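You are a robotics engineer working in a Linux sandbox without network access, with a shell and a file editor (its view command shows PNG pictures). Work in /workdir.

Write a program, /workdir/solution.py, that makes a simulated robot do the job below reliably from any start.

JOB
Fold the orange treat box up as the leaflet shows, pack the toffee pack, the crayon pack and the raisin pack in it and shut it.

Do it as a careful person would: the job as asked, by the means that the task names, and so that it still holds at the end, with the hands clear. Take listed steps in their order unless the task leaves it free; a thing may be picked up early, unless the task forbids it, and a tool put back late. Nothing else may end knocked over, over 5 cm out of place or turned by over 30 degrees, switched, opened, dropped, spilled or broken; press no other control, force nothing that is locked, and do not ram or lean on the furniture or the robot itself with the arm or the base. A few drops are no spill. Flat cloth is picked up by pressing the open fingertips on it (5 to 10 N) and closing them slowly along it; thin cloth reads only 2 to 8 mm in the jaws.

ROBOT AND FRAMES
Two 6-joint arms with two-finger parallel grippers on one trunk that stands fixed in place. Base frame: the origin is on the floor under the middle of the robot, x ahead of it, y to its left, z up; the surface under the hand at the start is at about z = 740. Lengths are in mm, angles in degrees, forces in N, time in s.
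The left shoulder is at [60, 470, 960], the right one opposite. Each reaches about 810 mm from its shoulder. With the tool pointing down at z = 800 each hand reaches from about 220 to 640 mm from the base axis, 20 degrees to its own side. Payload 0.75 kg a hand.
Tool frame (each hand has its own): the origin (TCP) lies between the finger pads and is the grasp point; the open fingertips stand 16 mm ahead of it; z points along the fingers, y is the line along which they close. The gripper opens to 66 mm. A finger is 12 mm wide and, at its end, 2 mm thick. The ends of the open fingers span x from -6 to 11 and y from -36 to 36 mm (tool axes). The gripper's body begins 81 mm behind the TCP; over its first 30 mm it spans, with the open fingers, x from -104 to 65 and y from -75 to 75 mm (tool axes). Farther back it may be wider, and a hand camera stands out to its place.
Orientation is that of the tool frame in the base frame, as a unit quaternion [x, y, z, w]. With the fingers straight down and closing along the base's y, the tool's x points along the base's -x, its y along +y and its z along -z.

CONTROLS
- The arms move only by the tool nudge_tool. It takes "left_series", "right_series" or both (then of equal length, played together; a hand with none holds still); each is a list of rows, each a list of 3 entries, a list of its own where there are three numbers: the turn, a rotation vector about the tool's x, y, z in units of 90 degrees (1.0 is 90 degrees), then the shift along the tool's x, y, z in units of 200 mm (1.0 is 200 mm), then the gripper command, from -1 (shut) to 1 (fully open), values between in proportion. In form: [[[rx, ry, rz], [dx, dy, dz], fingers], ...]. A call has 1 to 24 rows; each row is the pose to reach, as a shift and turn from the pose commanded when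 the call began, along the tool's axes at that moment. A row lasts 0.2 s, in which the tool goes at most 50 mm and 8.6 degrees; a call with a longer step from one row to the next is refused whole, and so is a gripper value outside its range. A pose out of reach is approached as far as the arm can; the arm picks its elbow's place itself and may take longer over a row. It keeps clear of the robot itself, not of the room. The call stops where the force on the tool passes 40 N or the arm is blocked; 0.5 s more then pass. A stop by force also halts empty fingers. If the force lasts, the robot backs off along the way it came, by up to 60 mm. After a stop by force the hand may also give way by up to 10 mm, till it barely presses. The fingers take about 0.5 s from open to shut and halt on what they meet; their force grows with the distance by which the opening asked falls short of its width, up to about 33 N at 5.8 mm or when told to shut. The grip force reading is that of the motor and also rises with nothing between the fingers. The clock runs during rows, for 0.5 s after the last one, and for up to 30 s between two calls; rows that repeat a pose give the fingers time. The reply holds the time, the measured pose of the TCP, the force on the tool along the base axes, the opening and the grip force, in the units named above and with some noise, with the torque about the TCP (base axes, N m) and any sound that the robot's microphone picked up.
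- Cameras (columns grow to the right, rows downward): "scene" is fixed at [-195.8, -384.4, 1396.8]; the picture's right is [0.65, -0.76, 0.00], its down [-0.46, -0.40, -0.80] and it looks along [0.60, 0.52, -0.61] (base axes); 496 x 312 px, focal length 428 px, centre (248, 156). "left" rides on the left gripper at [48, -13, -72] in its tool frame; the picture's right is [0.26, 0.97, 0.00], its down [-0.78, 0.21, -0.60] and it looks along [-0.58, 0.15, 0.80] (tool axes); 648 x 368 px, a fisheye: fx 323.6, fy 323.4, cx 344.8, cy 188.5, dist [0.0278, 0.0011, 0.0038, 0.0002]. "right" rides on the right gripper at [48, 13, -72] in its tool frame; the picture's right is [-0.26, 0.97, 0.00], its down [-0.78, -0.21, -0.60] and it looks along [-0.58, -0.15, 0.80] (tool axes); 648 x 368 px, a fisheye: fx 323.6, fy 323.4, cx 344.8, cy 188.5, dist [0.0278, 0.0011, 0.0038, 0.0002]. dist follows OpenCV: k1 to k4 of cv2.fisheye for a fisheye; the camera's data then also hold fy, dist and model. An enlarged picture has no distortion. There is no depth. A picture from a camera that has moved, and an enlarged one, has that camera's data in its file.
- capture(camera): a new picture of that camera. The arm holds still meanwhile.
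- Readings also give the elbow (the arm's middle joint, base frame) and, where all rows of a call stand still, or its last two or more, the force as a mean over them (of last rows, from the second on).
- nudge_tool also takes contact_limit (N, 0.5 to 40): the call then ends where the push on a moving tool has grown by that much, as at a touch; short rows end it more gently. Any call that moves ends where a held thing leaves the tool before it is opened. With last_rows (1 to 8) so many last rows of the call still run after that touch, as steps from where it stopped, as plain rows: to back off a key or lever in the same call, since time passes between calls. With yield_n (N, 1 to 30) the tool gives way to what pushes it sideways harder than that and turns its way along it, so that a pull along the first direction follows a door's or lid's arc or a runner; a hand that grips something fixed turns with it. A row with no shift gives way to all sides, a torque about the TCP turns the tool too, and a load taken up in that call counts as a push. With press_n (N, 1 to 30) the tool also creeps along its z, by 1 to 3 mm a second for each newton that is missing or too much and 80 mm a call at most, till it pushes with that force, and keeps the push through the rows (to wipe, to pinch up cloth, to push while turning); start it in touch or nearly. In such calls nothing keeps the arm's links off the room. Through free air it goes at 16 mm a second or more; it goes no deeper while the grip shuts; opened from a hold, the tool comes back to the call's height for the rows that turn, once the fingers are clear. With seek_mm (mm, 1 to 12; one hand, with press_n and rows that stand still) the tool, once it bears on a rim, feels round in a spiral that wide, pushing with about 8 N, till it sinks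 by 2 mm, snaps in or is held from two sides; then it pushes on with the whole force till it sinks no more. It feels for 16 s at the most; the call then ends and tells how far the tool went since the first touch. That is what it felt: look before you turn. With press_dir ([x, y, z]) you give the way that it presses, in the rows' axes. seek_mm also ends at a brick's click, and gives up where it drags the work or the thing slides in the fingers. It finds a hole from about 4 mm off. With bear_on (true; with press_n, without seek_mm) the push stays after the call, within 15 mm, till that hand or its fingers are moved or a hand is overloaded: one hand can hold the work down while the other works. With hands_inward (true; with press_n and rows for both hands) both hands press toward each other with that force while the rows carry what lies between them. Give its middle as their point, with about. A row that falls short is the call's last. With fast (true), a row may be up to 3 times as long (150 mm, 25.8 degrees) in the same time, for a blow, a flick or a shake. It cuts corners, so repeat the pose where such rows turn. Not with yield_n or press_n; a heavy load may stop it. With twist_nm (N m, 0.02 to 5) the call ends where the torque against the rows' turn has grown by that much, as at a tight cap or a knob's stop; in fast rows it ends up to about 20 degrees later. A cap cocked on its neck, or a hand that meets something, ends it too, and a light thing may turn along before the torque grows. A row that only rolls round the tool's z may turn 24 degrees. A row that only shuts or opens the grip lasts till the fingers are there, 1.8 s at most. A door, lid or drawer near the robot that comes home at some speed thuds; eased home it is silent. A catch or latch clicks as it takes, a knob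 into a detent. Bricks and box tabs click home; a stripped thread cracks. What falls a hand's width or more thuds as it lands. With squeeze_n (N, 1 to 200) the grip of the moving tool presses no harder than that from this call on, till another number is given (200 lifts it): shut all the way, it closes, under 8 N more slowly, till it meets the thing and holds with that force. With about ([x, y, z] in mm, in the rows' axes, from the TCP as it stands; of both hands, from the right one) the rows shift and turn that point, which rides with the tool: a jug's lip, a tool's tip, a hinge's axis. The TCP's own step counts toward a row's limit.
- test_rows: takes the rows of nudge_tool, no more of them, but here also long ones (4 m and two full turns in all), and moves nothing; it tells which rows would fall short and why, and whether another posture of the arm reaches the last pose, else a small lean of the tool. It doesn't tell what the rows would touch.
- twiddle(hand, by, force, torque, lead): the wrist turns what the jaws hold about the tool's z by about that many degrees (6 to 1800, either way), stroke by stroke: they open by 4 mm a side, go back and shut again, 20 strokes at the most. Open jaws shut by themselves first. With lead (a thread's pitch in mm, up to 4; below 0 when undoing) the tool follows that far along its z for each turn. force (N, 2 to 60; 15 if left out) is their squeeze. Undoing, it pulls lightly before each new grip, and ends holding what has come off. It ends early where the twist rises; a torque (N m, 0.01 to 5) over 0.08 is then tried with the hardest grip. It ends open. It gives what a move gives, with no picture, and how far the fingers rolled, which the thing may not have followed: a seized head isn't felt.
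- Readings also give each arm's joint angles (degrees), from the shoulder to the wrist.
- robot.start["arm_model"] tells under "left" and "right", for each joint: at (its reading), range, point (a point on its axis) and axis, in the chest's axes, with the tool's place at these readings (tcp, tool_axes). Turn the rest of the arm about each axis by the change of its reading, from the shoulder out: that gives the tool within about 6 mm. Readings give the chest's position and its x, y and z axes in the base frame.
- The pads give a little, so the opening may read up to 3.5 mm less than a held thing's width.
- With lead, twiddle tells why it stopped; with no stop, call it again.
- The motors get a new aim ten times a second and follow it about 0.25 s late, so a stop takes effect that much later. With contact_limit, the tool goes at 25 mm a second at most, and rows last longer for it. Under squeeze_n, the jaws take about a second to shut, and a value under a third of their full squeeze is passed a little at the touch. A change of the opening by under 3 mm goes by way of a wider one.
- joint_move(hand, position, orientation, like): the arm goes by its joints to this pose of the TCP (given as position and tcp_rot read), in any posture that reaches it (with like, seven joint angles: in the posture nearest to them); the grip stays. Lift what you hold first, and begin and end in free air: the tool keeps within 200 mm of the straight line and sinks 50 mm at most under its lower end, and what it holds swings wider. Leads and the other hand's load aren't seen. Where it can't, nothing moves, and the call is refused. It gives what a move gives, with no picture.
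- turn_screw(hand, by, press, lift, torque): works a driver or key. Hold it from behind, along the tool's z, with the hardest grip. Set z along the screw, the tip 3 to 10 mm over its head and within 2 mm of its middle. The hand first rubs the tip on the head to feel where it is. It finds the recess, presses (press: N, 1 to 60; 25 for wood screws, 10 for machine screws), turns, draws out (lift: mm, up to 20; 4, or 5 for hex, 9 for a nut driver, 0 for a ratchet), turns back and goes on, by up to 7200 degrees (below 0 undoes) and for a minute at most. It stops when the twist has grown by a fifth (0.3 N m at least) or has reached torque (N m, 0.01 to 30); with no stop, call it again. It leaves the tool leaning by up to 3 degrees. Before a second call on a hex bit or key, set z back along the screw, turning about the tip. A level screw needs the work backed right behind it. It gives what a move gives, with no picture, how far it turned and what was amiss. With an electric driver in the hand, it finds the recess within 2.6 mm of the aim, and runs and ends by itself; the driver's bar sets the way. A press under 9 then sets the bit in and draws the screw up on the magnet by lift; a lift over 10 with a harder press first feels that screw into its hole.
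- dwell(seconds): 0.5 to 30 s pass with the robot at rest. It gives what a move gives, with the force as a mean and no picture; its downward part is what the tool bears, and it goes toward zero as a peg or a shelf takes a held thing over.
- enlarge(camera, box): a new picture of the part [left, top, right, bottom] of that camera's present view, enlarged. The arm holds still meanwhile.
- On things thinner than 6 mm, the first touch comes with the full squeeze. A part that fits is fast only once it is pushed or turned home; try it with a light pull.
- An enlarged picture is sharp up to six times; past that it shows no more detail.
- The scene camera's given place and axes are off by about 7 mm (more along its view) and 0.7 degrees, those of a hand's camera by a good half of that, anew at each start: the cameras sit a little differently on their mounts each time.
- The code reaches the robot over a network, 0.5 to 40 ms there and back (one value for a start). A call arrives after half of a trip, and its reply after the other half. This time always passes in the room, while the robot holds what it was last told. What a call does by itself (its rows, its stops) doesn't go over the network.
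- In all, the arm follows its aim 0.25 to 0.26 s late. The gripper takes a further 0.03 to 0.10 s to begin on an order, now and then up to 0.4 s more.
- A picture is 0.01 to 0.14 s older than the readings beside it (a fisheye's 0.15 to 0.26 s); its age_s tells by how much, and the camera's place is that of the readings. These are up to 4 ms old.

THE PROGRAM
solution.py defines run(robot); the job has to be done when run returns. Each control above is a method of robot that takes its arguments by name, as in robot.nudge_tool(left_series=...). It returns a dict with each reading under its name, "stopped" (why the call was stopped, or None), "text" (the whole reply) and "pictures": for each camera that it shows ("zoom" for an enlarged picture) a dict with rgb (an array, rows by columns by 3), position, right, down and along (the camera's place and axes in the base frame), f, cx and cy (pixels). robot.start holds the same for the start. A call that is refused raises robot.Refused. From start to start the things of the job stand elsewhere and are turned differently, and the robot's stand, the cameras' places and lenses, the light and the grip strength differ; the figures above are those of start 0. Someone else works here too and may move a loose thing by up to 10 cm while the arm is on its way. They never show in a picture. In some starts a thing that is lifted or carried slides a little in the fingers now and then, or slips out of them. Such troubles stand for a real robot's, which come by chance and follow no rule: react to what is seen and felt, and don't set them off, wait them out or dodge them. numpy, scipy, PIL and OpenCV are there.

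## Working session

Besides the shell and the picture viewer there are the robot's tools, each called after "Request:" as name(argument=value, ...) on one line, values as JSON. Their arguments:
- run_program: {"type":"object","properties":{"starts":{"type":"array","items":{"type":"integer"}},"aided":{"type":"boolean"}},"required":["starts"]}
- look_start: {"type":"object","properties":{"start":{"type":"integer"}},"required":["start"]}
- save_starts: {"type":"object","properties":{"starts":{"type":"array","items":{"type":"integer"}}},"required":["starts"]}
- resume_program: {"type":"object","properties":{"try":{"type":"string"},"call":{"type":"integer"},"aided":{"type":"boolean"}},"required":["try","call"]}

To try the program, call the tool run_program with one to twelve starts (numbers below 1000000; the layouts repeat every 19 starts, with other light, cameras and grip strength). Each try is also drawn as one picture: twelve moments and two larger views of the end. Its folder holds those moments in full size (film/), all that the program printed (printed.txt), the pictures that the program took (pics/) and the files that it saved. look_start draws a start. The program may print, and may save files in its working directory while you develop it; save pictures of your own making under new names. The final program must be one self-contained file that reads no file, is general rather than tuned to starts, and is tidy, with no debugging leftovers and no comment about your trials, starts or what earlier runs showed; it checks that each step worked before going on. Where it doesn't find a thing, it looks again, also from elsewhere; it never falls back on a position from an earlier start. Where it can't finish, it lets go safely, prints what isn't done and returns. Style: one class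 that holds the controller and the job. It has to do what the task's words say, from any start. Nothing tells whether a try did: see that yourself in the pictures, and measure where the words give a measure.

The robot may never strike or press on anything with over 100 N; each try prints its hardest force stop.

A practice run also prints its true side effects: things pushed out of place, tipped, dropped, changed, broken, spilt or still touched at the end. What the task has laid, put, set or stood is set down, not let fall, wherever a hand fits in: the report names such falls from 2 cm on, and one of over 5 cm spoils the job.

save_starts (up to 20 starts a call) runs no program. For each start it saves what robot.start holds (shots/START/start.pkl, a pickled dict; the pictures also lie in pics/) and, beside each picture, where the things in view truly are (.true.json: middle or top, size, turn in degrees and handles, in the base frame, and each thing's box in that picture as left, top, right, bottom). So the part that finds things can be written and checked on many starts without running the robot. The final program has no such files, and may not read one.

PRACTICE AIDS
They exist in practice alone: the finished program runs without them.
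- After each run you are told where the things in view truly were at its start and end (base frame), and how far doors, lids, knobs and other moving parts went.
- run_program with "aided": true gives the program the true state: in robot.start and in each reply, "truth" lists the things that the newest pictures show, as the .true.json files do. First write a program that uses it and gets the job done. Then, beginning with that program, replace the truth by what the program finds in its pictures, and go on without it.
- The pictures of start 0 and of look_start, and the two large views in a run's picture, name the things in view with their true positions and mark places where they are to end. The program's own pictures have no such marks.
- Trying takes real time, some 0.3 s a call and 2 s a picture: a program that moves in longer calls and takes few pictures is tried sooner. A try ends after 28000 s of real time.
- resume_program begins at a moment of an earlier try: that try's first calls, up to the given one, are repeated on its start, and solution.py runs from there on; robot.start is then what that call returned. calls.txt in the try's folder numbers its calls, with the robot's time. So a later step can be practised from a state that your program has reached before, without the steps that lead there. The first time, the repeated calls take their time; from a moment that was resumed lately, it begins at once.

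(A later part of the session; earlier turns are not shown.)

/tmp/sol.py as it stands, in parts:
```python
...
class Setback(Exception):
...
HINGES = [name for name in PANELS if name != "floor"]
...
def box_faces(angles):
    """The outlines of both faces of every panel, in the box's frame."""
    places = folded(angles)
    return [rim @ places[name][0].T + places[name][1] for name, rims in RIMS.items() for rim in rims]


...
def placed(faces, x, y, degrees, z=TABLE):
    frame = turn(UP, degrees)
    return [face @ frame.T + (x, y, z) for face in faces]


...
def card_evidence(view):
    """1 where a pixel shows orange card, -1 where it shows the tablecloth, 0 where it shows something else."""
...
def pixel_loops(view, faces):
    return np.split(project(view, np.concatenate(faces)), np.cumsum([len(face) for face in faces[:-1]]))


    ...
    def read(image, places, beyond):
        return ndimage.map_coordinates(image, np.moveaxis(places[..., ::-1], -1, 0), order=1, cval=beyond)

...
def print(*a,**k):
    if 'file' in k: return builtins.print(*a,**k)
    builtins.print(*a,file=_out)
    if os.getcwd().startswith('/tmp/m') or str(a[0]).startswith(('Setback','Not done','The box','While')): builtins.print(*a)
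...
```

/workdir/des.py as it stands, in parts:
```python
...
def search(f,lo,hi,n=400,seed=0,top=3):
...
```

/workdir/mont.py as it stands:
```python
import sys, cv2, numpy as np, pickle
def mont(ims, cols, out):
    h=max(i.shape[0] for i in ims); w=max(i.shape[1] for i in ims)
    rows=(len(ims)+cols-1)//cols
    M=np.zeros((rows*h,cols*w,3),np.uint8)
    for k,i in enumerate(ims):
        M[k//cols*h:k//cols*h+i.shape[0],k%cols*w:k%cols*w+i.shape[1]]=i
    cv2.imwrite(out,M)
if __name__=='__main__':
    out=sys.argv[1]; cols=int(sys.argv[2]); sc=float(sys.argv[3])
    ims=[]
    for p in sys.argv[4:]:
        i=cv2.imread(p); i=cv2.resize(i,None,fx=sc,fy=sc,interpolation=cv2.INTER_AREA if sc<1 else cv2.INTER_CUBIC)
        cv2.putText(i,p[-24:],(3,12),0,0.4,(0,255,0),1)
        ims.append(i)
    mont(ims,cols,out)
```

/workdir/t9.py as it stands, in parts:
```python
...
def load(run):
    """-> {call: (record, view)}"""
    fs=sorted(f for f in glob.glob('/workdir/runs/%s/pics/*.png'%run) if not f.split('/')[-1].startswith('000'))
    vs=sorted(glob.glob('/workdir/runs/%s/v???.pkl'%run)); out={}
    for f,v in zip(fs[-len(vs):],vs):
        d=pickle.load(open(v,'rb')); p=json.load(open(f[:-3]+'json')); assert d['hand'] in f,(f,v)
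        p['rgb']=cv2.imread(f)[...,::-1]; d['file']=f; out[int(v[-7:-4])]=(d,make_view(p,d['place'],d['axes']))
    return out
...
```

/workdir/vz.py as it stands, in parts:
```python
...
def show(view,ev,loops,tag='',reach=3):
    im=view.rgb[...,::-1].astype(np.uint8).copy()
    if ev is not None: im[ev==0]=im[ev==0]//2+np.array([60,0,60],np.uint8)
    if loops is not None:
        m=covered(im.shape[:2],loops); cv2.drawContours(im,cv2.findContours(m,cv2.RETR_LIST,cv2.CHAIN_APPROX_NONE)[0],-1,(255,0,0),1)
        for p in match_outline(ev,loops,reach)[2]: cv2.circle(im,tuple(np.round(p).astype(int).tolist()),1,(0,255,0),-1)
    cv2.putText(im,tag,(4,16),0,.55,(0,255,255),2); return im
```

```bash
cd /workdir && grep -v -E '^   ! .*heard' runs/091_start33/out.txt | sed -n '/MARK fill/,/MARK fold_wings/p' | cut -c1-170; W=120 ./lg 091_start33 'put_in|release_pack|take_pack|carry' | sed -E 's/ [A-Za-z]+=[-0-9]+//g' | cut -c1-110
```

```text
MARK fill call 324 t 628.0 wall 1297 {'nud': 1165, 'cap': 70, 'dwe': 52} 07:09:02
  look 327 g174 0.96 at[360. 56.6 -0.2] z-0 err[1. -1.4 -0.2]
  pack crayon [ 397.1 -170.7    1.6] g68 0.80 h17
  pack toffee [ 310.3 -141.   -22.2] g81 0.66 h18
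  pack raisin [ 525.7 -152.8   18. ] g41 0.93 h18
  edge -218.0
  pack crayon [ 394.7 -173.3   -1.6] g112 0.87 h17
  pack raisin [ 534.6 -152.3   14.3] g107 1.00 h18
  pack toffee [ 307.  -143.3  -21.7] g128 0.95 h18
  pack crayon [ 393.6 -174.6   -0.3] g135 0.86 h17
  look 341 g153 0.95 at[357.5 57.4 0.3] z-0 err[-1.5 -0.6 0.3]
  pack toffee [ 307.2 -143.7  -20.9] g151 0.91 h18
  look 360 g158 0.98 at[360.2 59.7 0.3] z0 err[-1.8 -1.3 0.3]
  pack raisin [ 533.8 -154.3   15.5] g84 0.73 h18
  look 379 g162 0.98 at[356.8 60.5 -0.7] z0 err[-1.2 -0.5 1.3]
  look 388 g177 0.96 at[358.5 52.3 -2.7] z-0 err[0.5 -2.7 0.3]
  pack crayon [366.2  37.8   5.9] g77 0.65 h17
  pack toffee [361.5  93.3   1.1] g76 0.86 h18
  pack raisin [363.1  12.2   3.4] g47 0.48 h18
MARK fold_wings call 388 t 719.9 wall 1444 {'nud': 1295, 'cap': 84, 'dwe': 52} 07:11:29
38 travel R[64 -204 131] e[-1 -0 -3] F[3 4 -1] w66 box[1 1 1] -1 
40 travel R[117 -185 46 ] e[-0 0 -2] F[1 0 1] w48 box[1 1 1] -1 
41 take_pack R[119 -185 27] e[0 0 -2] F[0 0 2] w48 box[1 1 1] -1 
45 take_pack R[119 -181 9] e[0 4 1] F[-2 -3 1] w48 box[1 1 1] -1 
46 grip R[118 -188 5] e[0 -2 -2] F[2 3 0] w29 box[1 1 1] -1 
47 take_pack R[117 -182 37] e[-0 3 -1 ] F[0 -1 -3] w29 box[1 1 1] -1 
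48 carry R[124 -243 36] e[0 0 -2] F[2 4 -3] w29 box[1 1 1] -1 
52 release_pack R[125 -240 9] e[1 2 1] F[-3 -2 3] w29 box[1 1 1] -1 
53 release_pack R[123 -242 8] e[-0 1 0] F[2 2 -2] w35 box[1 1 1] -1 
54 release_pack R[124 -243 51] e[1 0 -2] F[0 0 -2] w35 box[1 1 1] -1 
330 travel R[-23 -220 130] e[-3 1 -4] F[3 4 -1] w66 box[-1 1 1] 0
332 travel R[28 -227 44] e[-6 3 -4] F[1 1 1] w48 box[-1 1 1] 0
333 take_pack R[27 -228 25] e[-6 2 -5] F[-1 1 1] w48 box[-1 1 1] 0
337 take_pack R[31 -230 5] e[-2 1 -3] F[-2 -2 2] w48 box[-1 1 1] 0
338 grip R[34 -229 7] e[-0 1 -1] F[0 -1 1] w29 box[-1 1 1] 0
339 take_pack R[32 -230 33] e[-2 0 -5] F[2 2 -3] w29 box[-1 1 1] 0
340 carry R[-18 -167 35] e[-3 2 -3] F[-2 -4 1] w29 box[-1 1 1] 0
342 put_in R[-11 2 53] e[-1 2 -6] F[-1 -3 1] w29 box[-1 1 1] 0
346 release_pack R[1 3 11] e[-2 3 -0 ] F[-3 -7 6] w29 box[2 4 1] 0
347 release_pack R[1 2 8] e[-2 2 -3] F[3 7 0] w35 box[2 4 1] 0
348 release_pack R[-23 -0 92] e[-3 -0 -12] F[-1 0 -3] w35 box[2 4 1] 0
349 travel R[-109 -200 131] e[-2 -0 -3] F[2 4 0] w66 box[2 4 1] 0
351 travel R[-53 -198 48 ] e[-1 1 -1] F[1 1 1] w53 box[2 4 1] 0
352 take_pack R[-52 -198 29] e[-0 2 -1] F[0 2 2] w53 box[2 4 1] 0
356 take_pack R[-53 -199 6] e[-1 0 -2] F[-1 -3 2] w53 box[2 4 1] 0
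357 grip R[-53 -200 6] e[-1 0 -3 ] F[1 1 0] w35 box[2 4 1] 0
358 take_pack R[-53 -200 34] e[-1 0 -4] F[0 0 -4] w35 box[2 4 1] 0
359 carry R[-17 -171 35] e[-2 -1 -3] F[-1 -3 1] w35 box[2 4 1] 0
361 put_in R[-12 27 49] e[-2 -2 -14] F[3 7 -2] w35 box[2 4 1] 0
365 release_pack R[1 45 15] e[-2 3 -1] F[-3 -5 4] w35 box[2 4 1] 0
366 release_pack R[2 44 15 ] e[-1 2 -1] F[0 0 0] w41 box[-0 5 1] -1
367 release_pack R[-22 15 99] e[-2 1 -5] F[-2 -6 0] w41 box[-2 4 1] -2
368 travel R[118 -206 128] e[-1 2 -6] F[-5 -4 0] w66 box[-2 4 1] -2
370 travel R[171 -204 45] e[-3 6 -4 ] F[1 1 1] w51 box[-2 4 1] -2
371 take_pack R[170 -205 25 ] e[-3 5 -6] F[-1 0 1] w51 box[-2 4 1] -2
375 take_pack R[172 -203 9] e[-1 6 0] F[-10 -6 10] w51 box[-2 4 1] -2
376 grip R[173 -204 8] e[-0 5 -0] F[2 2 2] w35 box[-2 4 1] -2
377 take_pack R[168 -210 24] e[-5 0 -14] F[1 2 -3] w35 box[-2 4 1] -2
378 carry R[-17 -166 34] e[-2 4 -4] F[-1 -4 0] w35 box[-2 4 1] -2
380 put_in R[-12 -25 56] e[-2 2 -6] F[-3 -8 0] w35 box[-2 4 1] -2
384 release_pack R[0 -32 29] e[-3 8 13] F[-3 1 13] w35 box[-0 5 1] -1
385 release_pack R[2 -33 29] e[-1 7 13] F[-1 1 12] w39 box[-0 1 1] -2
386 release_pack R[-23 -11 102] e[-3 2 -2] F[2 7 0] w39 box[-2 -2 1] -3
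```

```bash
cd /workdir && for n in 12 19 2 22 24 27 33 35 4 7 20; do echo "== $n"; grep -v -E '^   ! ' runs/091_start$n/out.txt | sed -n '/MARK fill/,/MARK fold_wings/p' | grep -v MARK | tail -4 | awk '{printf "%s; ",$0}' | sed -E 's/ +/ /g; s/pack //g' | cut -c1-220; echo;  W=120 ./lg 091_start$n 'release_pack:.*put_in' | awk 'NR%3==1' | sed -E 's/ [A-Za-z]+=[-0-9]+//g; s/release_pack//' | cut -c1-70 | tr '\n' '|'; echo; done
```

```text
== 12
 look 394 g179 0.95 at[367.5 58.8 -2.3] z-0 err[0.5 -4.2 -0.3]; crayon [373.4 45.5 1.9] g90 0.97 h17; toffee [370.7 98.4 3.4] g92 0.85 h18; raisin [364.5 8.1 3. ] g41 0.56 h18; 

352  R[6 -1 11] e[2 -1 0] F[-3 -7 6] w29 box[3 8 1] 1|371  R[6 43 17] e[2 1 1] F[-2 -5 4] w35 box[2 6 1] 1|390  R[7 -35 30] e[3 5 13] F[-2 3 18] w34 box[5 7 1] 1|
== 19
 look 392 g199 0.99 at[363.8 56.1 -0.2] z-0 err[-3.2 -4.9 -0.2]; crayon [377.7 51.1 7.5] g103 0.88 h17; toffee [370.2 99.6 4.6] g80 0.84 h18; raisin [363.6 7.3 -2. ] g103 0.90 h18; 

352  R[2 -1 10] e[-1 -1 -1] F[-3 -7 2] w29 box[4 5 1] 1|369  R[2 42 17] e[-1 0 0] F[-2 -2 2] w35 box[5 7 1] 1|388  R[3 -36 28] e[-0 4 12] F[-3 -1 16] w33 box[8 5 1] 1|
== 2
 look 376 g196 0.98 at[363.9 62.6 2.7] z0 err[1.9 -0.4 -0.3]; crayon [385. 69. -10.1] g50 0.62 h17; toffee [374.1 110.6 1.6] g53 0.96 h18; raisin [363.9 15.9 3.1] g119 0.92 h18; 

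335  R[5 -0 14] e[1 -0 2] F[-3 -6 2] w29 box[0 2 1] 0|353  R[5 44 18] e[1 2 1] F[-4 -6 4] w35 box[1 3 1] 0|372  R[4 -34 27] e[0 6 11] F[-6 -1 20] w32 box[5 6 1] -1|
== 22
 look 407 g170 0.92 at[365.8 66.4 0.2] z-0 err[11.8 -8.6 -1.8]; crayon [376.5 58.7 3. ] g78 0.81 h17; toffee [378.8 108.7 0.6] g89 0.98 h18; raisin [364.6 18.5 1.7] g130 0.96 h18; 

365  R[7 3 15] e[3 3 3] F[-2 -6 2] w29 box[-11 9 1] 1|384  R[5 43 19] e[1 1 2] F[-4 -5 5] w35 box[-11 9 1] 1|403  R[3 -37 27] e[-0 3 10] F[-4 1 18] w32 box[-6 10 1] 1|
== 24
 look 365 g159 0.89 at[363.1 63.5 -0.2] z0 err[4.1 -0.5 -0.2]; crayon [378.5 63.7 5. ] g104 0.88 h17; toffee [371. 117.4 0.3] g52 0.65 h18; raisin [365.2 16.2 5. ] g112 0.95 h18; 

323  R[4 3 12] e[0 3 0] F[-2 -4 1] w29 box[-5 1 1] -0|342  R[3 45 19] e[-0 3 2] F[-3 -4 4] w35 box[-5 1 1] -0|361  R[1 -38 24] e[-2 3 8 ] F[-4 2 16] w32 box[-4 4 1] -2|
== 27
 look 345 g189 0.99 at[361.8 54.8 0.8] z-0 err[2.8 0.8 -0.2]; crayon [371.6 44.6 15.7] g75 0.78 h17; toffee [358.7 98.5 -0.8] g70 0.85 h18; raisin [365.7 5.3 18.3] g89 0.86 h18; 

308  R[4 1 12] e[0 1 1] F[-3 -5 2] w29 box[-2 -0 1] 0|325  R[3 41 17 ] e[-0 -0 0] F[-3 -7 4] w35 box[4 -6 1] 2|341  R[4 -35 28] e[0 5 12] F[-4 1 14] w34 box[1 0 1] -0|
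== 33
 look 388 g177 0.96 at[358.5 52.3 -2.7] z-0 err[0.5 -2.7 0.3]; crayon [366.2 37.8 5.9] g77 0.65 h17; toffee [361.5 93.3 1.1] g76 0.86 h18; raisin [363.1 12.2 3.4] g47 0.48 h18; 

346  R[1 3 11] e[-2 3 -0 ] F[-3 -7 6] w29 box[2 4 1] 0|365  R[1 45 15] e[-2 3 -1] F[-3 -5 4] w35 box[2 4 1] 0|384  R[0 -32 29] e[-3 8 13] F[-3 1 13] w35 box[-0 5 1] -1|
== 35
 look 395 g168 0.93 at[360.7 58.2 0.1] z-0 err[3.7 0.2 -0.9]; crayon [366.2 58.5 4.8] g92 0.90 h17; toffee [370.8 98. 4.4] g64 0.91 h18; raisin [363.6 10.3 1.9] g138 0.99 h18; 

353  R[4 0 12] e[0 0 1] F[-3 -6 3] w29 box[-3 1 1] 1|372  R[2 43 17] e[-1 1 0] F[-3 -6 4] w35 box[-3 2 1] 1|391  R[3 -41 21] e[-1 -0 5] F[-3 -3 8] w32 box[-1 9 1] -2|
== 4
 look 434 g143 0.91 at[364.4 54.9 -0.7] z-0 err[4.4 -0.1 0.3]; crayon [378.9 43.7 7.4] g81 0.57 h17; toffee [367.6 93.1 1.1] g93 0.77 h18; raisin [365.5 9.6 8.6] g75 0.69 h18; 

393  R[3 2 13] e[-0 2 1] F[-2 -5 3] w29 box[-3 2 2] -0|412  R[4 45 18] e[0 3 1] F[-2 -7 5] w35 box[-1 3 2] -0|430  R[3 -35 31] e[-0 5 15] F[-4 -1 17] w35 box[2 3 2] -1|
== 7
 look 455 g179 0.92 at[361.3 57.5 -0.8] z-0 err[5.3 1.5 0.2]; crayon [371.6 53.8 0.5] g104 0.85 h17; toffee [375.3 100. -1. ] g76 0.95 h18; raisin [365.6 9.2 -1.8] g129 0.93 h18; 

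386  R[2 -1 13] e[-1 -1 1] F[-4 -6 4] w29 box[-4 1 1] -1|432  R[7 39 25] e[3 1 9] F[-2 -5 1] w35 box[-5 -1 1] -0|451  R[7 -41 26] e[3 4 10] F[-1 1 2] w33 box[-6 -3 1] -0|
== 20
 raisin [ 430.3 -159.6 -4.7] g123 0.94 h18; look 362 g185 0.98 at[363.9 62.4 1.8] z0 err[5.9 -3.6 -0.2]; Setback while packing: the crayon is out of the hand's reach.; Not done: packing, folding the wings, folding the tu

348  R[1 -0 9] e[-2 -0 -2] F[-5 -7 7] w35 box[-4 4 1] 0|367  R[4 45 22] e[0 1 6] F[-3 -6 1] w33 box[-4 5 1] 0|
```

```bash
cd /workdir && grep -v -E '^   ! .*heard: click' runs/091_start20/out.txt | sed -n '/MARK fill/,$p' | cut -c1-190; W=120 ./lg 091_start20 'put_in|release_pack|take_pack|carry|let_go.*stand' | sed -E 's/ [A-Za-z]+=[-0-9]+//g' | cut -c1-100 | tail -22; for n in 22 7; do grep -B6 -A3 'not in the fingers' runs/091_start$n/out.txt | cut -c1-200; done
```

```text
MARK fill call 303 t 609.4 wall 1268 {'nud': 1132, 'cap': 68, 'dwe': 57} 07:08:35
  look 306 g164 0.91 at[362.4 61. 1.6] z-0 err[7.4 -2. -0.4]
  pack crayon [ 508.7 -146.6    2.5] g30 0.94 h17
  pack toffee [ 293.3 -146.7   24.3] g96 0.64 h18
  pack raisin [ 429.2 -157.    -4.4] g71 1.00 h18
  edge -220.0
  pack crayon [ 513.4 -148.     0.3] g131 0.96 h17
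  pack raisin [ 430.6 -160.4   -5.9] g107 0.93 h18
  pack toffee [ 293.6 -149.8   25.5] g144 0.93 h18
  pack crayon [ 513.7 -146.9    0.6] g157 0.92 h17
Setback while packing: the crayon pack is not in the fingers.
  look 322 g144 0.97 at[361.1 60.1 1.7] z0 err[6.1 -2.9 -0.3]
  look 325 g159 0.89 at[361.8 61.5 1.7] z-0 err[6.8 -1.5 -0.3]
  pack crayon [ 583.  -174.7    2.8] g61 1.00 h17
  pack toffee [ 293.2 -145.8   23.1] g88 0.58 h18
  pack raisin [ 428.8 -155.8   -5.4] g70 0.96 h18
  edge -218.0
  pack crayon [ 590.4 -177.9    0.6] g66 0.93 h17
  pack raisin [ 430.3 -159.5   -6.3] g107 0.96 h18
  pack toffee [ 293.6 -149.2   25.1] g141 0.93 h18
  pack crayon [ 589.2 -176.7    1.4] g123 0.96 h17
  pack toffee [ 295.1 -149.3   23.1] g89 0.70 h18
  look 343 g178 0.99 at[361.4 60. 1.8] z0 err[6.4 -3. -0.2]
  pack raisin [ 430.3 -159.6   -4.7] g123 0.94 h18
  look 362 g185 0.98 at[363.9 62.4 1.8] z0 err[5.9 -3.6 -0.2]
Setback while packing: the crayon pack is out of the hand's reach.
Not done: packing, folding the wings, folding the tuck flap, shutting the lid.
332 travel R[-120 -207 131] e[-2 -0 -3] F[2 5 -1] w66 box[-7 2 1] 0
334 travel R[-74 -210 46] e[-1 -1 -2] F[-1 0 1] w54 box[-7 2 1] 0
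335 take_pack R[-75 -209 28] e[-2 -1 -2] F[-1 0 1] w54 box[-7 2 1] 0
339 take_pack R[-75 -210 6] e[-2 -2 -2] F[-1 -1 2] w54 box[-7 2 1] 0
340 grip R[-73 -209 7] e[-0 -0 -2 ] F[1 1 0] w35 box[-7 2 1] 0
341 take_pack R[-74 -208 36] e[-1 0 -3] F[0 3 -4] w35 box[-7 2 1] 0
342 carry R[-19 -175 33] e[-4 -5 -5] F[-1 -3 1] w35 box[-7 2 1] 0
344 put_in R[-12 -2 51] e[-3 -2 -8] F[-2 -5 1] w35 box[-7 2 1] 0
348 release_pack R[1 -0 9] e[-2 -0 -2] F[-5 -7 7] w35 box[-4 4 1] 0
349 release_pack R[3 -1 7] e[-0 -1 -4] F[2 5 -1] w41 box[-4 5 1] 0
350 release_pack R[-23 -1 89] e[-3 -1 -15] F[1 1 -2] w41 box[-4 5 1] 0
351 travel R[5 -223 131] e[-1 -2 -3] F[4 4 0] w66 box[-4 5 1] 0
353 travel R[60 -221 46] e[-1 1 -3 ] F[1 1 2] w52 box[-4 5 1] 0
354 take_pack R[60 -223 26] e[-1 -0 -5 ] F[-1 -1 1] w52 box[-4 5 1] 0
358 take_pack R[59 -223 4] e[-2 -0 -5] F[-3 -3 3] w51 box[-4 5 1] 0
359 grip R[61 -224 4] e[-0 -1 -4] F[0 0 0] w33 box[-4 5 1] 0
360 take_pack R[58 -223 31] e[-3 -0 -8] F[2 3 -2] w33 box[-4 5 1] 0
361 carry R[-17 -169 35 ] e[-2 0 -4] F[-1 -3 1] w33 box[-4 5 1] 0
363 put_in R[-10 28 48 ] e[-0 -3 -15] F[3 6 -2] w33 box[-4 5 1] 0
367 release_pack R[4 45 22] e[0 1 6] F[-3 -6 1] w33 box[-4 5 1] 0
368 release_pack R[5 45 20] e[1 1 4 ] F[1 2 1] w38 box[-5 6 1] -1
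369 release_pack R[-19 16 110] e[1 1 5] F[-3 -8 0] w38 box[-7 3 1] 1
MARK lay_out call 34 t 70.9 wall 110 {'nud': 71, 'cap': 36} 06:49:16
  edge -224.5
  pack crayon [534.1 -34.    1.8] g163 0.99 h17
  pack raisin [ 500.8 -118.7  -12.2] g141 0.90 h18
  pack toffee [ 262.7 -170.4   31.8] g132 0.90 h18
  pack toffee [ 262.9 -170.5   31.7] g132 0.91 h18
Setback while laying it out: the toffee pack is not in the fingers.
  look 49 g249 0.99 at[330.2 83.6 24.4] z-0 err[10.2 -7.4 -1.6]
  edge -226.5
  pack crayon [532.2 -34.8   1.9] g165 0.99 h17
  pack toffee [ 389.  -178.4   -2. ] g118 0.92 h18
  pack crayon [ 301.2 -177.8   -0.5] g156 0.95 h17
  look 381 g176 0.96 at[359.4 54.9 -0.9] z0 err[4.4 1.9 1.1]
  pack toffee [ 387.7 -176.9   -0.3] g131 0.85 h18
  look 400 g177 0.91 at[360.7 55.5 -1. ] z0 err[4.7 1.5 1. ]
   ! 401 stopped in row 8 (right hand): the held thing left the tool; the commanded pose is now the measured one
Setback while packing: the toffee pack is not in the fingers.
  look 410 g131 0.98 at[360.1 55.6 -1.3] z0 err[4.1 1.6 0.7]
  look 413 g178 0.93 at[361.1 55. -1.7] z-0 err[5.1 1. 0.3]
  pack crayon [371.1  50.4  -0.5] g107 0.78 h17
```

```bash
cd /workdir && python3 - <<'EOF'
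import json
for n in range(19):
    T={}
    for c in ['scene','left','right']:
        for t in json.load(open(f'shots/{n}/pics/000_{c}.true.json'))['things']: T[t['name']]=t
    o=[]
    for k,t in T.items():
        p=t.get('centre') or t.get('top')
        if p and p[0]>500 and 'pack' not in k and 'treat' not in k and p[1]<330 and p[2]>700: o.append('%s %s %s y%s'%(k[:12],[round(v) for v in p],[round(v) for v in t.get('size',[])],t.get('yaw')))
    print(n,' | '.join(o))
EOF
rm -f v/a.png; ls runs/091_start20/pics | tail -12
```

```text
0 mug [597, -330, 927] [116, 78, 95] y-160.0
1 mug [597, -330, 927] [116, 78, 95] y-160.0
2 
3 
4 mug [597, -330, 927] [116, 78, 95] y-160.0
5 
6 
7 
8 mug [597, -330, 927] [116, 78, 95] y-160.0
9 
10 
11 
12 ball of twin [572, 298, 776] [74, 74, 72] y-93.0 | mug [597, -330, 927] [116, 78, 95] y-160.0
13 
14 mug [597, -330, 927] [116, 78, 95] y-160.0
15 
16 
17 
18 mug [647, -330, 927] [116, 78, 95] y-160.0
375_right.json
375_right.png
377_right.json
377_right.png
380_right.json
380_right.png
390_left.json
390_left.png
399_right.json
399_right.png
410_left.json
410_left.png
```

```bash
cd /workdir && ls runs/091_start20/pics | grep png | tr '\n' ' ' | cut -c300-900; python3 - <<'EOF'
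import json
T={}
for n in (0,1,5):
  for c in ['scene','left','right']:
    for t in json.load(open(f'/workdir/shots/{n}/pics/000_{c}.true.json'))['things']:
        if 'treat' not in t['name']: T[t['name']]=t
print({k:(t.get('centre') or t.get('top'),t.get('size')) for k,t in T.items()})
EOF
rm -f v/a.png; python3 mont.py v/a.png 2 1.0 runs/091_start20/pics/327_right.png runs/091_start20/film/11_*
```

```text
7_left.png 136_left.png 159_left.png 180_left.png 205_left.png 220_right.png 243_right.png 260_right.png 275_right.png 309_left.png 324_left.png 348_left.png 351_right.png 353_right.png 356_right.png 368_left.png 371_right.png 373_right.png 375_right.png 377_right.png 380_right.png 390_left.png 399_right.png 410_left.png 
{'toffee pack': ([337.0, -168.0, 749.0], [36.0, 62.0, 18.0]), 'crayon pack': ([540.0, -110.0, 748.0], [30.0, 70.0, 17.0]), 'raisin pack': ([519.0, -186.0, 749.0], [34.0, 50.0, 18.0]), 'mug': ([597.0, -330.0, 927.0], [116.0, 78.0, 95.0])}[ WARN:0@0.007] global loadsave.cpp:275 findDecoder imread_('runs/091_start20/pics/327_right.png'): can't open/read file: check file path/integrity
Traceback (most recent call last):
  File "/workdir/mont.py", line 13, in <module>
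    i=cv2.imread(p); i=cv2.resize(i,None,fx=sc,fy=sc,interpolation=cv2.INTER_AREA if sc<1 else cv2.INTER_CUBIC)
                       ~~~~~~~~~~^^^^^^^^^^^^^^^^^^^^^^^^^^^^^^^^^^^^^^^^^^^^^^^^^^^^^^^^^^^^^^^^^^^^^^^^^^^^^^
cv2.error: OpenCV(4.12.0) /io/opencv/modules/imgproc/src/resize.cpp:4208: error: (-215:Assertion failed) !ssize.empty() in function 'resize'
```

View /workdir/v/a.png

```text
The path /workdir/v/a.png does not exist. Please provide a valid path.
```

```bash
cd /workdir && rm -f v/a.png; python3 mont.py v/a.png 2 1.0 runs/091_start20/pics/375_right.png runs/091_start20/film/11_*; grep -n -i leaflet runs/091_start20/*.txt | head -3; python3 -c "
import pickle,glob
for n in (20,22,7,19,2,24,27,33,34,35,4,12):
    S={}
    for f in glob.glob('runs/091_start%d/v*.pkl'%n):
        for t in pickle.load(open(f,'rb'))['truth']:
            if 'treat' not in t['name'] and 'pack' not in t['name']: S[t['name']]=t
    print(n,[(k[:9],[round(v) for v in t.get('centre') or t.get('top')],[round(v) for v in t.get('size',[])]) for k,t in S.items() if (t.get('centre') or t.get('top'))[1]<330])
"
```

```text
20 []
22 [('ball of t', [531, 312, 776], [74, 74, 72])]
7 []
19 [('mug', [597, -330, 927], [116, 78, 95])]
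2 []
24 [('ball of t', [633, 315, 776], [74, 74, 72])]
27 [('ball of t', [573, 308, 776], [74, 74, 72]), ('mug', [597, -330, 927], [116, 78, 95]), ('leaflet', [760, 132, 873], [420, 193, 265])]
33 [('mug', [597, -330, 927], [116, 78, 95])]
34 [('leaflet', [716, 60, 873], [420, 193, 265])]
35 []
4 [('mug', [597, -330, 927], [116, 78, 95])]
12 [('ball of t', [572, 298, 776], [74, 74, 72])]
```

View /workdir/v/a.png

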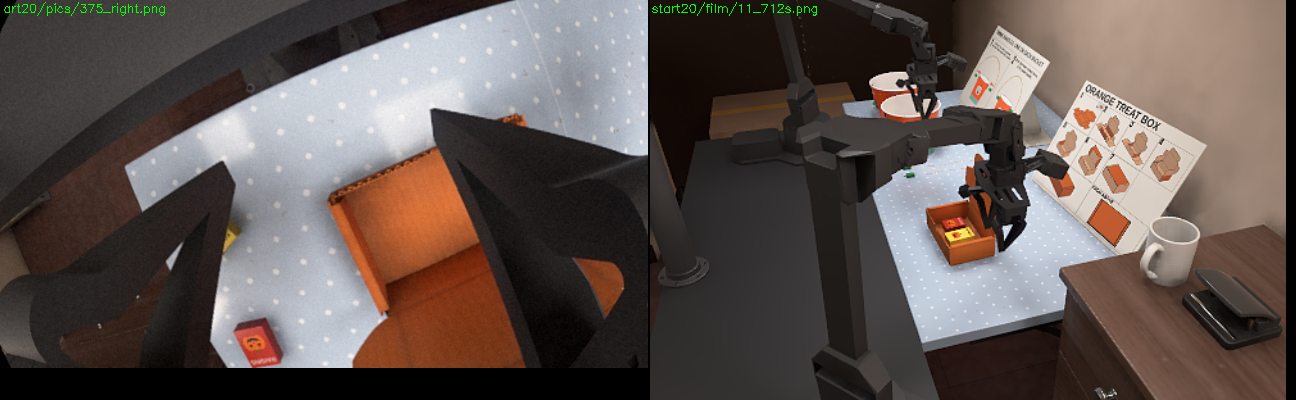

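```bash
cd /workdir && python3 - <<'EOF'
import re,glob,numpy as np
for f in sorted(glob.glob('runs/089_*/log.txt')+glob.glob('runs/091_*/log.txt')):
    last=None;o=[]
    for l in open(f):
        m=re.search(r'box\[ ?([-0-9. ]+)\] (-?\d+)',l)
        if not m: continue
        p=np.array(m.group(1).split(),float)
        if last is not None and np.linalg.norm(p[:2]-last[:2])>22 and np.linalg.norm(p[:2])>22 and not re.search('slide|drag_to|calibrate',l): o.append(' '.join(l.split()[:3])[:40]+str(p))
        last=p
    if o: print(f[5:-8],o[:3])
EOF
sed -n '/MARK lay_out/,/MARK raise/p' runs/091_start22/out.txt | cut -c1-150; W=110 ./ev 091_start22 44 8 2;  cat runs/091_start22/printed.txt | tail -8 | cut -c1-250
```

```text
089_start1 ['295 t589 let_go:1062<roll_side[-21. -49.  41.]']
089_start10 ['300 t589 let_go:1062<roll_side[-19. -41.   1.]']
089_start11 ['335 t688 raise_side:1235<fold_side[ -1. -75.  16.]', '336 t690 raise_side:1237<fold_side[   2. -117.    1.]', '351 t725 raise_side:1235<fold_side[  4. -73.  15.]']
089_start6 ['289 t585 let_go:1062<roll_side[-14. -46.  35.]']
089_start9 ['349 t667 let_go:1062<stand_clear[-16. -35.  19.]', '351 t669 let_go:1061<stand_clear[-11. -26.   1.]']
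MARK lay_out call 34 t 70.9 wall 110 {'nud': 71, 'cap': 36} 06:49:16
  edge -224.5
  pack crayon [534.1 -34.    1.8] g163 0.99 h17
  pack raisin [ 500.8 -118.7  -12.2] g141 0.90 h18
  pack toffee [ 262.7 -170.4   31.8] g132 0.90 h18
  pack toffee [ 262.9 -170.5   31.7] g132 0.91 h18
Setback while laying it out: the toffee pack is not in the fingers.
  look 49 g249 0.99 at[330.2 83.6 24.4] z-0 err[10.2 -7.4 -1.6]
  edge -226.5
  pack crayon [532.2 -34.8   1.9] g165 0.99 h17
  pack raisin [ 499.5 -119.2  -12.6] g135 0.88 h18
  pack toffee [ 314.4 -161.5   32.3] g134 0.94 h18
  pack crayon [533.5 -35.    2. ] g159 0.96 h17
  look 72 g213 0.97 at[330.7 82.1 24.7] z-0 err[10.7 -8.9 -1.3]
  look 82 g234 0.99 at[372.7 118.5 0.1] z-0 err[9.7 -8.5 -0.9]
  look 92 g217 0.98 at[358.9 107.2 -0.4] z0 err[10.9 -8.8 -1.4]
MARK raise_walls call 92 t 162.2 wall 256 {'nud': 199, 'cap': 53} 06:51:42
36 travel R[-114 -143 209] e[0 0 0] F[3 4 -1] w66 box[-6 11 1] 1 
38 travel R[-175 -193 136] e[0 0 1] F[2 4 0] w66 box[-6 11 1] 1 
40 travel R[-165 -202 52] e[1 0 3] F[1 0 2] w54 box[-6 11 1] 1 
41 take_pack R[-165 -203 33] e[1 0 2] F[1 0 2] w54 box[-6 11 1] 1 
44 take_pack R[-166 -203 9] e[0 0 0] F[0 -1 1] w54 box[-6 11 1] 1 
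45 grip R[-166 -203 9] e[0 0 0] F[-1 -2 2] w30 box[-6 11 1] 1 
46 let_go R[-166 -223 110] e[0 0 0] F[-1 1 -2] w0 box[-6 11 1] 1 
Setback while laying it out: the toffee pack is not in the fingers.
Setback while raising the front and back walls: a move was cut short: stopped in row 6 (left hand): the force on the tool passed its limit at 40 N (the readings are from after the stop); the commanded pose is now the measured one.
The box is folded, packed and shut.
```

```bash
cd /workdir && for n in 19 22 4 7 27; do echo "== $n"; grep -E '^(Setback|While|   !)' runs/091_start$n/out.txt | grep -v -E 'heard: (click|thud)' | cut -c1-190; done
```

```text
== 19
Setback while folding the wings: the right hand cannot reach [430. -61. 853.].
== 22
Setback while laying it out: the toffee pack is not in the fingers.
   ! 120 stopped in row 6 (left hand): the force on the tool passed its limit at 40 N (the readings are from after the stop); the commanded pose is now the measured one
Setback while raising the front and back walls: a move was cut short: stopped in row 6 (left hand): the force on the tool passed its limit at 40 N (the readings are from after the stop); the
== 4
   ! 154 stopped in row 12 (right hand): the force on the tool passed its limit at 43 N (the readings are from after the stop); the commanded pose is now the measured one
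Setback while raising the front and back walls: a move was cut short: stopped in row 12 (right hand): the force on the tool passed its limit at 43 N (the readings are from after the stop); t
== 7
   ! 333 stopped in row 8 (left hand): the held thing left the tool; the commanded pose is now the measured one
   ! 401 stopped in row 8 (right hand): the held thing left the tool; the commanded pose is now the measured one
Setback while packing: the toffee pack is not in the fingers.
   ! 580 stopped in row 2 (right hand): the held thing left the tool; the commanded pose is now the measured one
Setback while shutting the lid: the lid has sprung open.
== 27
   ! 467 stopped in row 2 (right hand): the held thing left the tool; the commanded pose is now the measured one
   ! 470 stopped in row 4 (right hand): the held thing left the tool; the commanded pose is now the measured one
Setback while shutting the lid: the lid has sprung open.
```

```bash
cd /workdir && W=130 ./ev 091_start22 120 7 2; echo; W=130 ./ev 091_start4 154 10 2; grep -B3 -A2 'Setback' runs/091_start4/out.txt | cut -c1-150; echo;  grep -B4 -A4 'Setback' runs/091_start19/out.txt | cut -c1-150
```

```text
113 tip_up_ear L[67 102 63] e[-2 1 -9] F[3 -4 -1] w66 box[-8 6 1] 0 lbe=17
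114 travel L[-71 105 54] e[-1 1 -3] F[3 -3 -1] w60 box[-8 6 1] 0 
115 tip_up_ear L[-71 107 3] e[-1 2 -4] F[1 -1 2] w60 box[-8 5 1] 0 lbe=17
119 tip_up_ear L[-71 106 2] e[-1 1 0] F[-1 5 14] w60 box[-8 5 1] 0 lbe=17
120 tip_up_ear L[-71 104 3] e[0 0 0] F[-2 4 10] w60 box[-8 4 1] 0 lbe=17
121 let_go L[-70 125 113] e[0 0 3] F[0 0 -3] w60 box[-7 4 1] 0 
122 travel L[-18 204 212] e[-2 1 2] F[0 0 -2] w65 box[-7 5 1] 0 

144 loosen L[46 96 16] e[0 0 0] F[0 1 0] w29 box[-6 -2 2] 1 rbe=-8 lw=-4 B=82
145 let_go L[64 125 123] e[0 0 -3] F[0 0 -2] w29 box[-6 -2 2] 1 lw=-5 rbe=-8 B=82
147 travel L[11 129 186] e[-3 0 -3] F[-4 2 -1] w66 box[-6 -2 2] 1 rbe=-8 lw=-5 B=82
149 travel L[-77 142 58] e[0 5 -2] F[1 0 2] w19 box[-3 -2 2] 0 rbe=-8 lfe=21 B=82
150 crank_wall L[-71 145 13] e[5 3 0] F[-1 0 3] w19 box[-3 -2 2] 0 rbe=-8 lfe=21
154 crank_wall L[-78 119 10] e[0 0 0] F[2 0 0] w19 box[1 -12 1] 3 lfe=18 rbe=-8
155 let_go L[-79 138 112] e[0 0 2] F[0 0 -3] w19 box[2 -12 1] 3 rbe=-8 lfe=18 B=82
156 travel L[-16 208 211] e[0 0 1] F[1 0 -2] w65 box[1 -12 1] 3 rbe=-8 B=82 lw=-5
  look 128 g239 0.99 at[361.8 101.6 0.1] z0 err[2.8 1.6 0.1] lbe=16~4 lfe=13~9
  look 148 g143 0.89 at[359.5 101.7 0.9] z0 err[3.5 1.7 -0.1] B=82~1(82) lbe=2~2
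   ! 154 stopped in row 12 (right hand): the force on the tool passed its limit at 43 N (the readings are from after the stop); the commanded pose is 
Setback while raising the front and back walls: a move was cut short: stopped in row 12 (right hand): the force on the tool passed its limit at 43 N (
  look 160 g183 0.92 at[364.1 92.5 4.5] z0 err[3.1 2.5 0.5]
  look 169 g176 0.92 at[362.1 89.1 5.2] z-0 err[3.1 2.1 0.2]

MARK fold_wings call 392 t 731.0 wall 1533 {'nud': 1376, 'cap': 87, 'dwe': 58} 07:12:02
  look 395 g149 0.97 at[362.6 55.2 0.3] z-0 err[-4.4 -5.8 0.3]
  look 408 g145 0.90 at[374.7 -23. -1.5] z1 err[-4.3 -8. -1.5] L=-3~3
  look 424 g164 0.99 at[377.8 -15.7 1.7] z-1 err[-4.2 -6.7 -0.3] L=-3~3 rw=70~2
Setback while folding the wings: the right hand cannot reach [430. -61. 853.].
  look 441 g146 0.96 at[378.8 -15.5 0.5] z0 err[-5.2 -6.5 -0.5] rbe=76~6 rfe=83~7
  look 443 g149 0.97 at[379.1 -15.4 0.6] z0 err[-4.9 -6.4 -0.4]
  look 456 g170 0.96 at[376.2 -22.1 -1. ] z0 err[-3.8 -6.1 -1. ] L=-5~3
  look 471 g144 0.92 at[372.6 -21.3 -3.4] z0 err[-5.4 -5.3 -0.4] L=-6~4 rw=85~1
```

```bash
cd /workdir && sed -n '/MARK shut/,$p' runs/091_start27/out.txt | cut -c1-150;  W=190 ./lg 091_start27 '<shut|shut:|tuck_in|back_up' | sed -E 's/ (r|l)(t|i|o|w)=[0-9]+//g' | cut -c1-120 | head -32
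```

```text
MARK shut call 433 t 849.5 wall 1784 {'nud': 1592, 'cap': 104, 'dwe': 74} 07:16:39
  look 442 g143 0.93 at[379.7 71.1 1.2] z-0 err[1.7 0.1 0.2] L=56~1(54)
   ! 467 stopped in row 2 (right hand): the held thing left the tool; the commanded pose is now the measured one
   ! 470 stopped in row 4 (right hand): the held thing left the tool; the commanded pose is now the measured one
  look 485 g164 0.87 at[382. 71.8 1.4] z-0 err[1. 0.8 0.4] B=92~1(92) L=80~2(91) T=78~2(88)
Setback while shutting the lid: the lid has sprung open.
  look 488 g181 0.94 at[384.2 69.9 1.5] z0 err[3.2 -1.1 0.5] L=83~1(91) T=73~1(88)
  look 495 g177 0.93 at[386. 71.8 2.4] z-0 err[2. 0.8 0.4] L=83~1(91) T=73~1(88)
  look 537 g177 0.92 at[383.5 74.7 2.4] z0 err[1.5 -0.3 0.4] B=92~1(92) L=83~1(91) T=73~1(88)
The box is folded, packed and shut.
435 travel R[-21 -84 171] e[-0 0 -0] F[-2 -5 -1] w0 box[-2 -1 1] 0 T=46 L=31 F=83
436 shut R[-23 -13 155] e[-1 2 -1] F[-3 -7 0] w0 box[-2 -1 1] 0 T=46 L=31 F=83 B=92
440 shut R[-52 -15 106] e[1 -0 0] F[1 -1 2] w0 box[-1 -1 1] 0 T=47 L=54 F=83
443 travel L[79 101 85] e[-5 1 -4] F[-6 3 0] w59 box[-2 -0 1] -0 T=48 L=55 F=83
444 back_up L[74 0 5] e[-5 0 -6] F[2 -2 2] w59 box[-2 -0 1] -0 T=48 B=92 L=55 F=83
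447 back_up L[69 0 6] e[-0 0 -2] F[7 -6 -2] w59 box[-2 -0 1] -0 T=48 B=92 L=55 F=83
448 back_up L[69 -0 2 ] e[-0 -0 1 ] F[1 -2 0] w59 box[-2 -0 1] -0 T=48 B=92 L=55 F=83
450 tuck_in R[-37 -9 116] e[-1 2 0] F[-4 -6 1] w48 box[0 1 1] -0 B=92 T=66 L=49 F=83
451 tuck_in R[-33 -9 110] e[-2 2 1] F[-3 0 3] w48 box[0 1 1] -0 B=92 T=81 L=49 F=83
452 insist R[-31 -10 108] e[-0 1 -0] F[-2 4 0] w48 box[1 1 1] -0 B=92 T=84 L=49 F=83
453 tuck_in R[-28 -10 104] e[-0 1 1] F[-3 -1 4] w48 box[1 1 1] -0 T=95 B=92 L=50 F=83
454 insist R[-27 -10 103] e[0 1 1 ] F[-2 4 3] w48 box[1 1 1] -0 T=97 B=92 L=50 F=83
455 tuck_in R[-23 -10 100] e[0 1 1] F[-2 0 4] w48 box[1 1 1] -0 T=109 B=92 L=50 F=83
456 insist R[-25 -12 96] e[-1 -0 -1] F[-4 -5 2] w48 box[1 1 1] -0 T=107 B=92 L=52 F=83
457 tuck_in R[-23 -12 95] e[-1 -0 -0] F[-4 -2 3] w48 box[1 1 1] -0 T=111 B=92 L=52 F=83
458 insist R[-19 -12 95] e[2 -0 -0] F[-2 0 4] w48 box[1 1 1] -0 T=116 B=92 L=51 F=83
459 tuck_in R[-23 -11 92] e[4 0 4] F[0 1 4] w29 box[1 1 1] -0 T=119 B=92 L=51 F=83
460 insist R[-27 -12 88] e[0 -0 -0] F[1 0 2] w29 box[0 -1 1] -0 T=116 B=92 L=55 F=83
461 tuck_in R[-30 -11 82] e[0 0 3] F[-2 -2 3] w28 box[1 -0 1] -0 T=114 B=92 L=59 F=83
462 insist R[-31 -11 81 ] e[-0 1 2] F[0 -3 3] w29 box[0 1 1] -0 T=113 B=92 L=60 F=83
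463 tuck_in R[-34 -10 70] e[-2 1 1] F[-3 -3 4] w30 box[1 1 1] -0 T=109 B=92 L=68 F=83
464 insist R[-33 -10 70] e[-1 1 1] F[-4 2 4] w30 box[1 1 1] -0 T=111 B=92 L=68 F=83
465 tuck_in R[-33 -9 64] e[-0 2 3] F[-4 0 3] w30 box[1 1 1] -0 T=112 B=92 F=83 L=71
466 insist R[-33 -10 62] e[-1 1 1] F[-3 0 3] w30 box[1 -0 1] -0 T=111 B=92 F=83 L=73
468 tuck_in R[-35 -13 65 ] e[1 -1 3] F[1 7 -2] w29 box[1 -3 1] -0 T=108 B=92 F=83 L=72
469 tuck_in R[-39 -12 65] e[1 -0 4] F[1 6 -1] w29 box[1 -2 1] -0 T=101 B=92 F=83 L=72
471 let_go L[79 0 58] e[-1 0 -12] F[-1 1 -3] w59 box[1 -2 1] -0 T=97 F=83 B=92 L=72
472 shut L[16 36 73] e[0 -1 -5] F[4 -4 -2] w0 box[1 -2 1] -0 T=96 L=72 F=83 B=92
476 shut L[12 37 61] e[0 -0 -2] F[0 1 6] w0 box[1 -2 1] -0 T=96 L=77 F=83 B=92
477 let_go R[-89 -73 131] e[1 -1 4] F[-1 5 -2] w29 box[1 -2 1] -0 L=78 B=92 T=95 F=83
478 shut L[12 36 50] e[1 -1 2 ] F[1 2 12] w0 box[2 -3 1] -0 L=91 B=92 T=88 F=83
481 shut L[10 39 120] e[0 1 -1] F[0 1 -3] w0 box[1 -0 1] -0 L=91 B=92 T=88 F=83
```

```bash
cd /workdir && for n in 19 2 22 4 7 27 12 35; do echo "$n: $(grep ' look ' runs/091_start$n/out.txt | tail -1 | cut -c1-150)"; done; grep -B1 sprung runs/091_start7/out.txt | head -2; ls *.py | tr '\n' ' '; ls runs/091_start27/pics | tail -8 | tr '\n' ' '; ls runs/091_start27 | grep -E '^[vf]4[48]' | tr '\n' ' '; cat ov.py 2>/dev/null | head -40
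```

```text
19:   look 597 g146 0.94 at[390.4 74.1 -1.3] z-0 err[-5.6 -6.9 -0.3] B=92~1(92) L=88~2(91) T=90~2(88)
2:   look 517 g148 0.95 at[384.2 71.7 1.5] z-0 err[-1.8 -1.3 0.5] B=92~1(92) L=88~2(91) T=90~2(88)
22:   look 545 g134 0.96 at[375.9 75.8 0.1] z-0 err[8.9 -9.2 -0.9] B=92~1(91) L=88~2(91) T=90~2(88)
4:   look 572 g141 0.96 at[388. 73.9 2.2] z-0 err[2. 0.9 0.2] B=92~1(92) L=88~2(91) T=90~2(88)
7:   look 647 g139 0.97 at[390.8 73.4 -0.5] z-0 err[2.8 1.4 0.5] B=92~1(92) L=88~2(91) T=90~2(88)
27:   look 537 g177 0.92 at[383.5 74.7 2.4] z0 err[1.5 -0.3 0.4] B=92~1(92) L=83~1(91) T=73~1(88)
12:   look 551 g137 0.93 at[381. 74.6 -0.2] z-0 err[-2. -4.4 -0.2] B=92~1(92) L=88~2(91) T=90~2(88)
35:   look 551 g143 0.95 at[381.8 71.4 -3.3] z-0 err[2.8 -1.6 -0.3] B=92~1(92) L=88~2(91) T=90~2(88)
  look 597 g154 0.88 at[392.7 72.4 -1.1] z0 err[2.7 1.4 0.9] B=92~1(92) L=80~2(91) T=79~2(88)
Setback while shutting the lid: the lid has sprung open.
cal.py core0.py core1.py des.py dev.py dev_old.py geo.py kin.py kin0.py lib.py mock.py mont.py plot.py solution.py sub.py t.py t10.py t11.py t12.py t13.py t14.py t2.py t3.py t4.py t5.py t6.py t7.py t8.py t8b.py t9.py tol.py vis0.py vz.py 539_left.json 539_left.png 542_left.json 542_left.png 549_left.json 549_left.png 592_left.json 592_left.png f442.pkl f485.pkl f488.pkl v442.pkl v485.pkl v488.pkl 
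```

```bash
cd /workdir && cat vz.py; sed -n 1,30p t9.py
```

```text
import pickle,json,glob,time,sys,numpy as np,cv2
from mont import mont
for f in ('a_head','b_box','c_see'): exec(open('/workdir/src/%s.py'%f).read())
np.set_printoptions(precision=1,suppress=True,linewidth=200)
def start(n):
    S=pickle.load(open(f'/workdir/shots/{n}/start.pkl','rb')); T={}
    for c in ['scene','left','right']:
        for t in json.load(open(f'/workdir/shots/{n}/pics/000_{c}.true.json'))['things']: T[t['name']]=t
    return S,T
def plain(p): return make_view(p,np.array(p['position']),np.array([p['right'],p['down'],p['along']]).T)
def show(view,ev,loops,tag='',reach=3):
    im=view.rgb[...,::-1].astype(np.uint8).copy()
    if ev is not None: im[ev==0]=im[ev==0]//2+np.array([60,0,60],np.uint8)
    if loops is not None:
        m=covered(im.shape[:2],loops); cv2.drawContours(im,cv2.findContours(m,cv2.RETR_LIST,cv2.CHAIN_APPROX_NONE)[0],-1,(255,0,0),1)
        for p in match_outline(ev,loops,reach)[2]: cv2.circle(im,tuple(np.round(p).astype(int).tolist()),1,(0,255,0),-1)
    cv2.putText(im,tag,(4,16),0,.55,(0,255,255),2); return im
import pickle,numpy as np,glob,json,sys,time,cv2
exec(''.join(open('/workdir/src/'+f).read() for f in 'a_head.py b_box.py c_see.py d_poses.py m_ctrl.py n_look.py p_job.py'.split()))
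np.set_printoptions(precision=1,suppress=True,linewidth=200)
def load(run):
    """-> {call: (record, view)}"""
    fs=sorted(f for f in glob.glob('/workdir/runs/%s/pics/*.png'%run) if not f.split('/')[-1].startswith('000'))
    vs=sorted(glob.glob('/workdir/runs/%s/v???.pkl'%run)); out={}
    for f,v in zip(fs[-len(vs):],vs):
        d=pickle.load(open(v,'rb')); p=json.load(open(f[:-3]+'json')); assert d['hand'] in f,(f,v)
        p['rgb']=cv2.imread(f)[...,::-1]; d['file']=f; out[int(v[-7:-4])]=(d,make_view(p,d['place'],d['axes']))
    return out
class R: start=pickle.load(open('/workdir/shots/5/start.pkl','rb'))
if __name__=='__main__':
    V=load('088_start13'); c=BoxPacker(R); rg=np.random.default_rng(0)
    for n,(d,v) in V.items():
        try: f=pickle.load(open('runs/088_start13/f%03d.pkl'%n,'rb'))
        except OSError: continue
        o=[]
        for k in range(3):
            a=rg.uniform(0,6.3); e=np.r_[np.array([np.cos(a),np.sin(a)])*rg.uniform(50,100),rg.uniform(-25,25)]
            c.put_box(*(f['values'][:3]+e)); c.angles=dict(d['angles']); t=time.time(); g=c.fit_box([v],f['loose'])
            o.append('%.0f/%.0f g%d %.2f %.0fs'%(np.linalg.norm(g.values[:2]-f['values'][:2]),np.abs(g.values[4:]-f['values'][4:]).max(),g.good,g.share,time.time()-t))
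        print(n,d['hand'][0],' | '.join(o))
```

```bash
cd /workdir && cat > t15.py <<'EOF'
exec(open('t9.py').read().split("if __name__")[0])
from mont import mont
exec('def show'+open('vz.py').read().split('def show')[1])
ims=[]
for run,n in (('091_start27',485),('091_start7',597),('091_start2',517)):
    V=load(run); d,v=V[n]; f=pickle.load(open('runs/%s/f%03d.pkl'%(run,n),'rb')); val=f['values']; print(dict(zip(HINGES,val[4:].round())))
    ev=card_evidence(v); L=pixel_loops(v,placed(box_faces(dict(zip(HINGES,val[4:]))),*val[:4]))
    p=np.concatenate(L); c0=(p.min(0)+p.max(0))/2; x,y=int(c0[0]-100),int(max(0,c0[1]-90))
    for im in (v.rgb[...,::-1].astype(np.uint8),show(v,ev,L)): ims.append(cv2.resize(im[y:y+180,x:x+200],None,fx=2,fy=2,interpolation=cv2.INTER_CUBIC))
cv2.imwrite('v/a.png',np.vstack([np.hstack(ims[0::2]),np.hstack(ims[1::2])]))
EOF
rm -f v/a.png; python3 t15.py
```

```text
{'front': np.float64(84.0), 'back': np.float64(92.0), 'lid': np.float64(80.0), 'tuck': np.float64(78.0), 'left back ear': np.float64(89.0), 'left front ear': np.float64(89.0), 'left outer': np.float64(87.0), 'left top': np.float64(83.0), 'left inner': np.float64(96.0), 'left wing': np.float64(84.0), 'right back ear': np.float64(89.0), 'right front ear': np.float64(89.0), 'right outer': np.float64(94.0), 'right top': np.float64(84.0), 'right inner': np.float64(96.0), 'right wing': np.float64(86.0)}
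{'front': np.float64(84.0), 'back': np.float64(92.0), 'lid': np.float64(80.0), 'tuck': np.float64(79.0), 'left back ear': np.float64(86.0), 'left front ear': np.float64(89.0), 'left outer': np.float64(86.0), 'left top': np.float64(82.0), 'left inner': np.float64(96.0), 'left wing': np.float64(85.0), 'right back ear': np.float64(89.0), 'right front ear': np.float64(89.0), 'right outer': np.float64(93.0), 'right top': np.float64(84.0), 'right inner': np.float64(96.0), 'right wing': np.float64(87.0)}
{'front': np.float64(84.0), 'back': np.float64(92.0), 'lid': np.float64(88.0), 'tuck': np.float64(90.0), 'left back ear': np.float64(89.0), 'left front ear': np.float64(89.0), 'left outer': np.float64(86.0), 'left top': np.float64(83.0), 'left inner': np.float64(96.0), 'left wing': np.float64(83.0), 'right back ear': np.float64(89.0), 'right front ear': np.float64(89.0), 'right outer': np.float64(91.0), 'right top': np.float64(83.0), 'right inner': np.float64(96.0), 'right wing': np.float64(85.0)}
```

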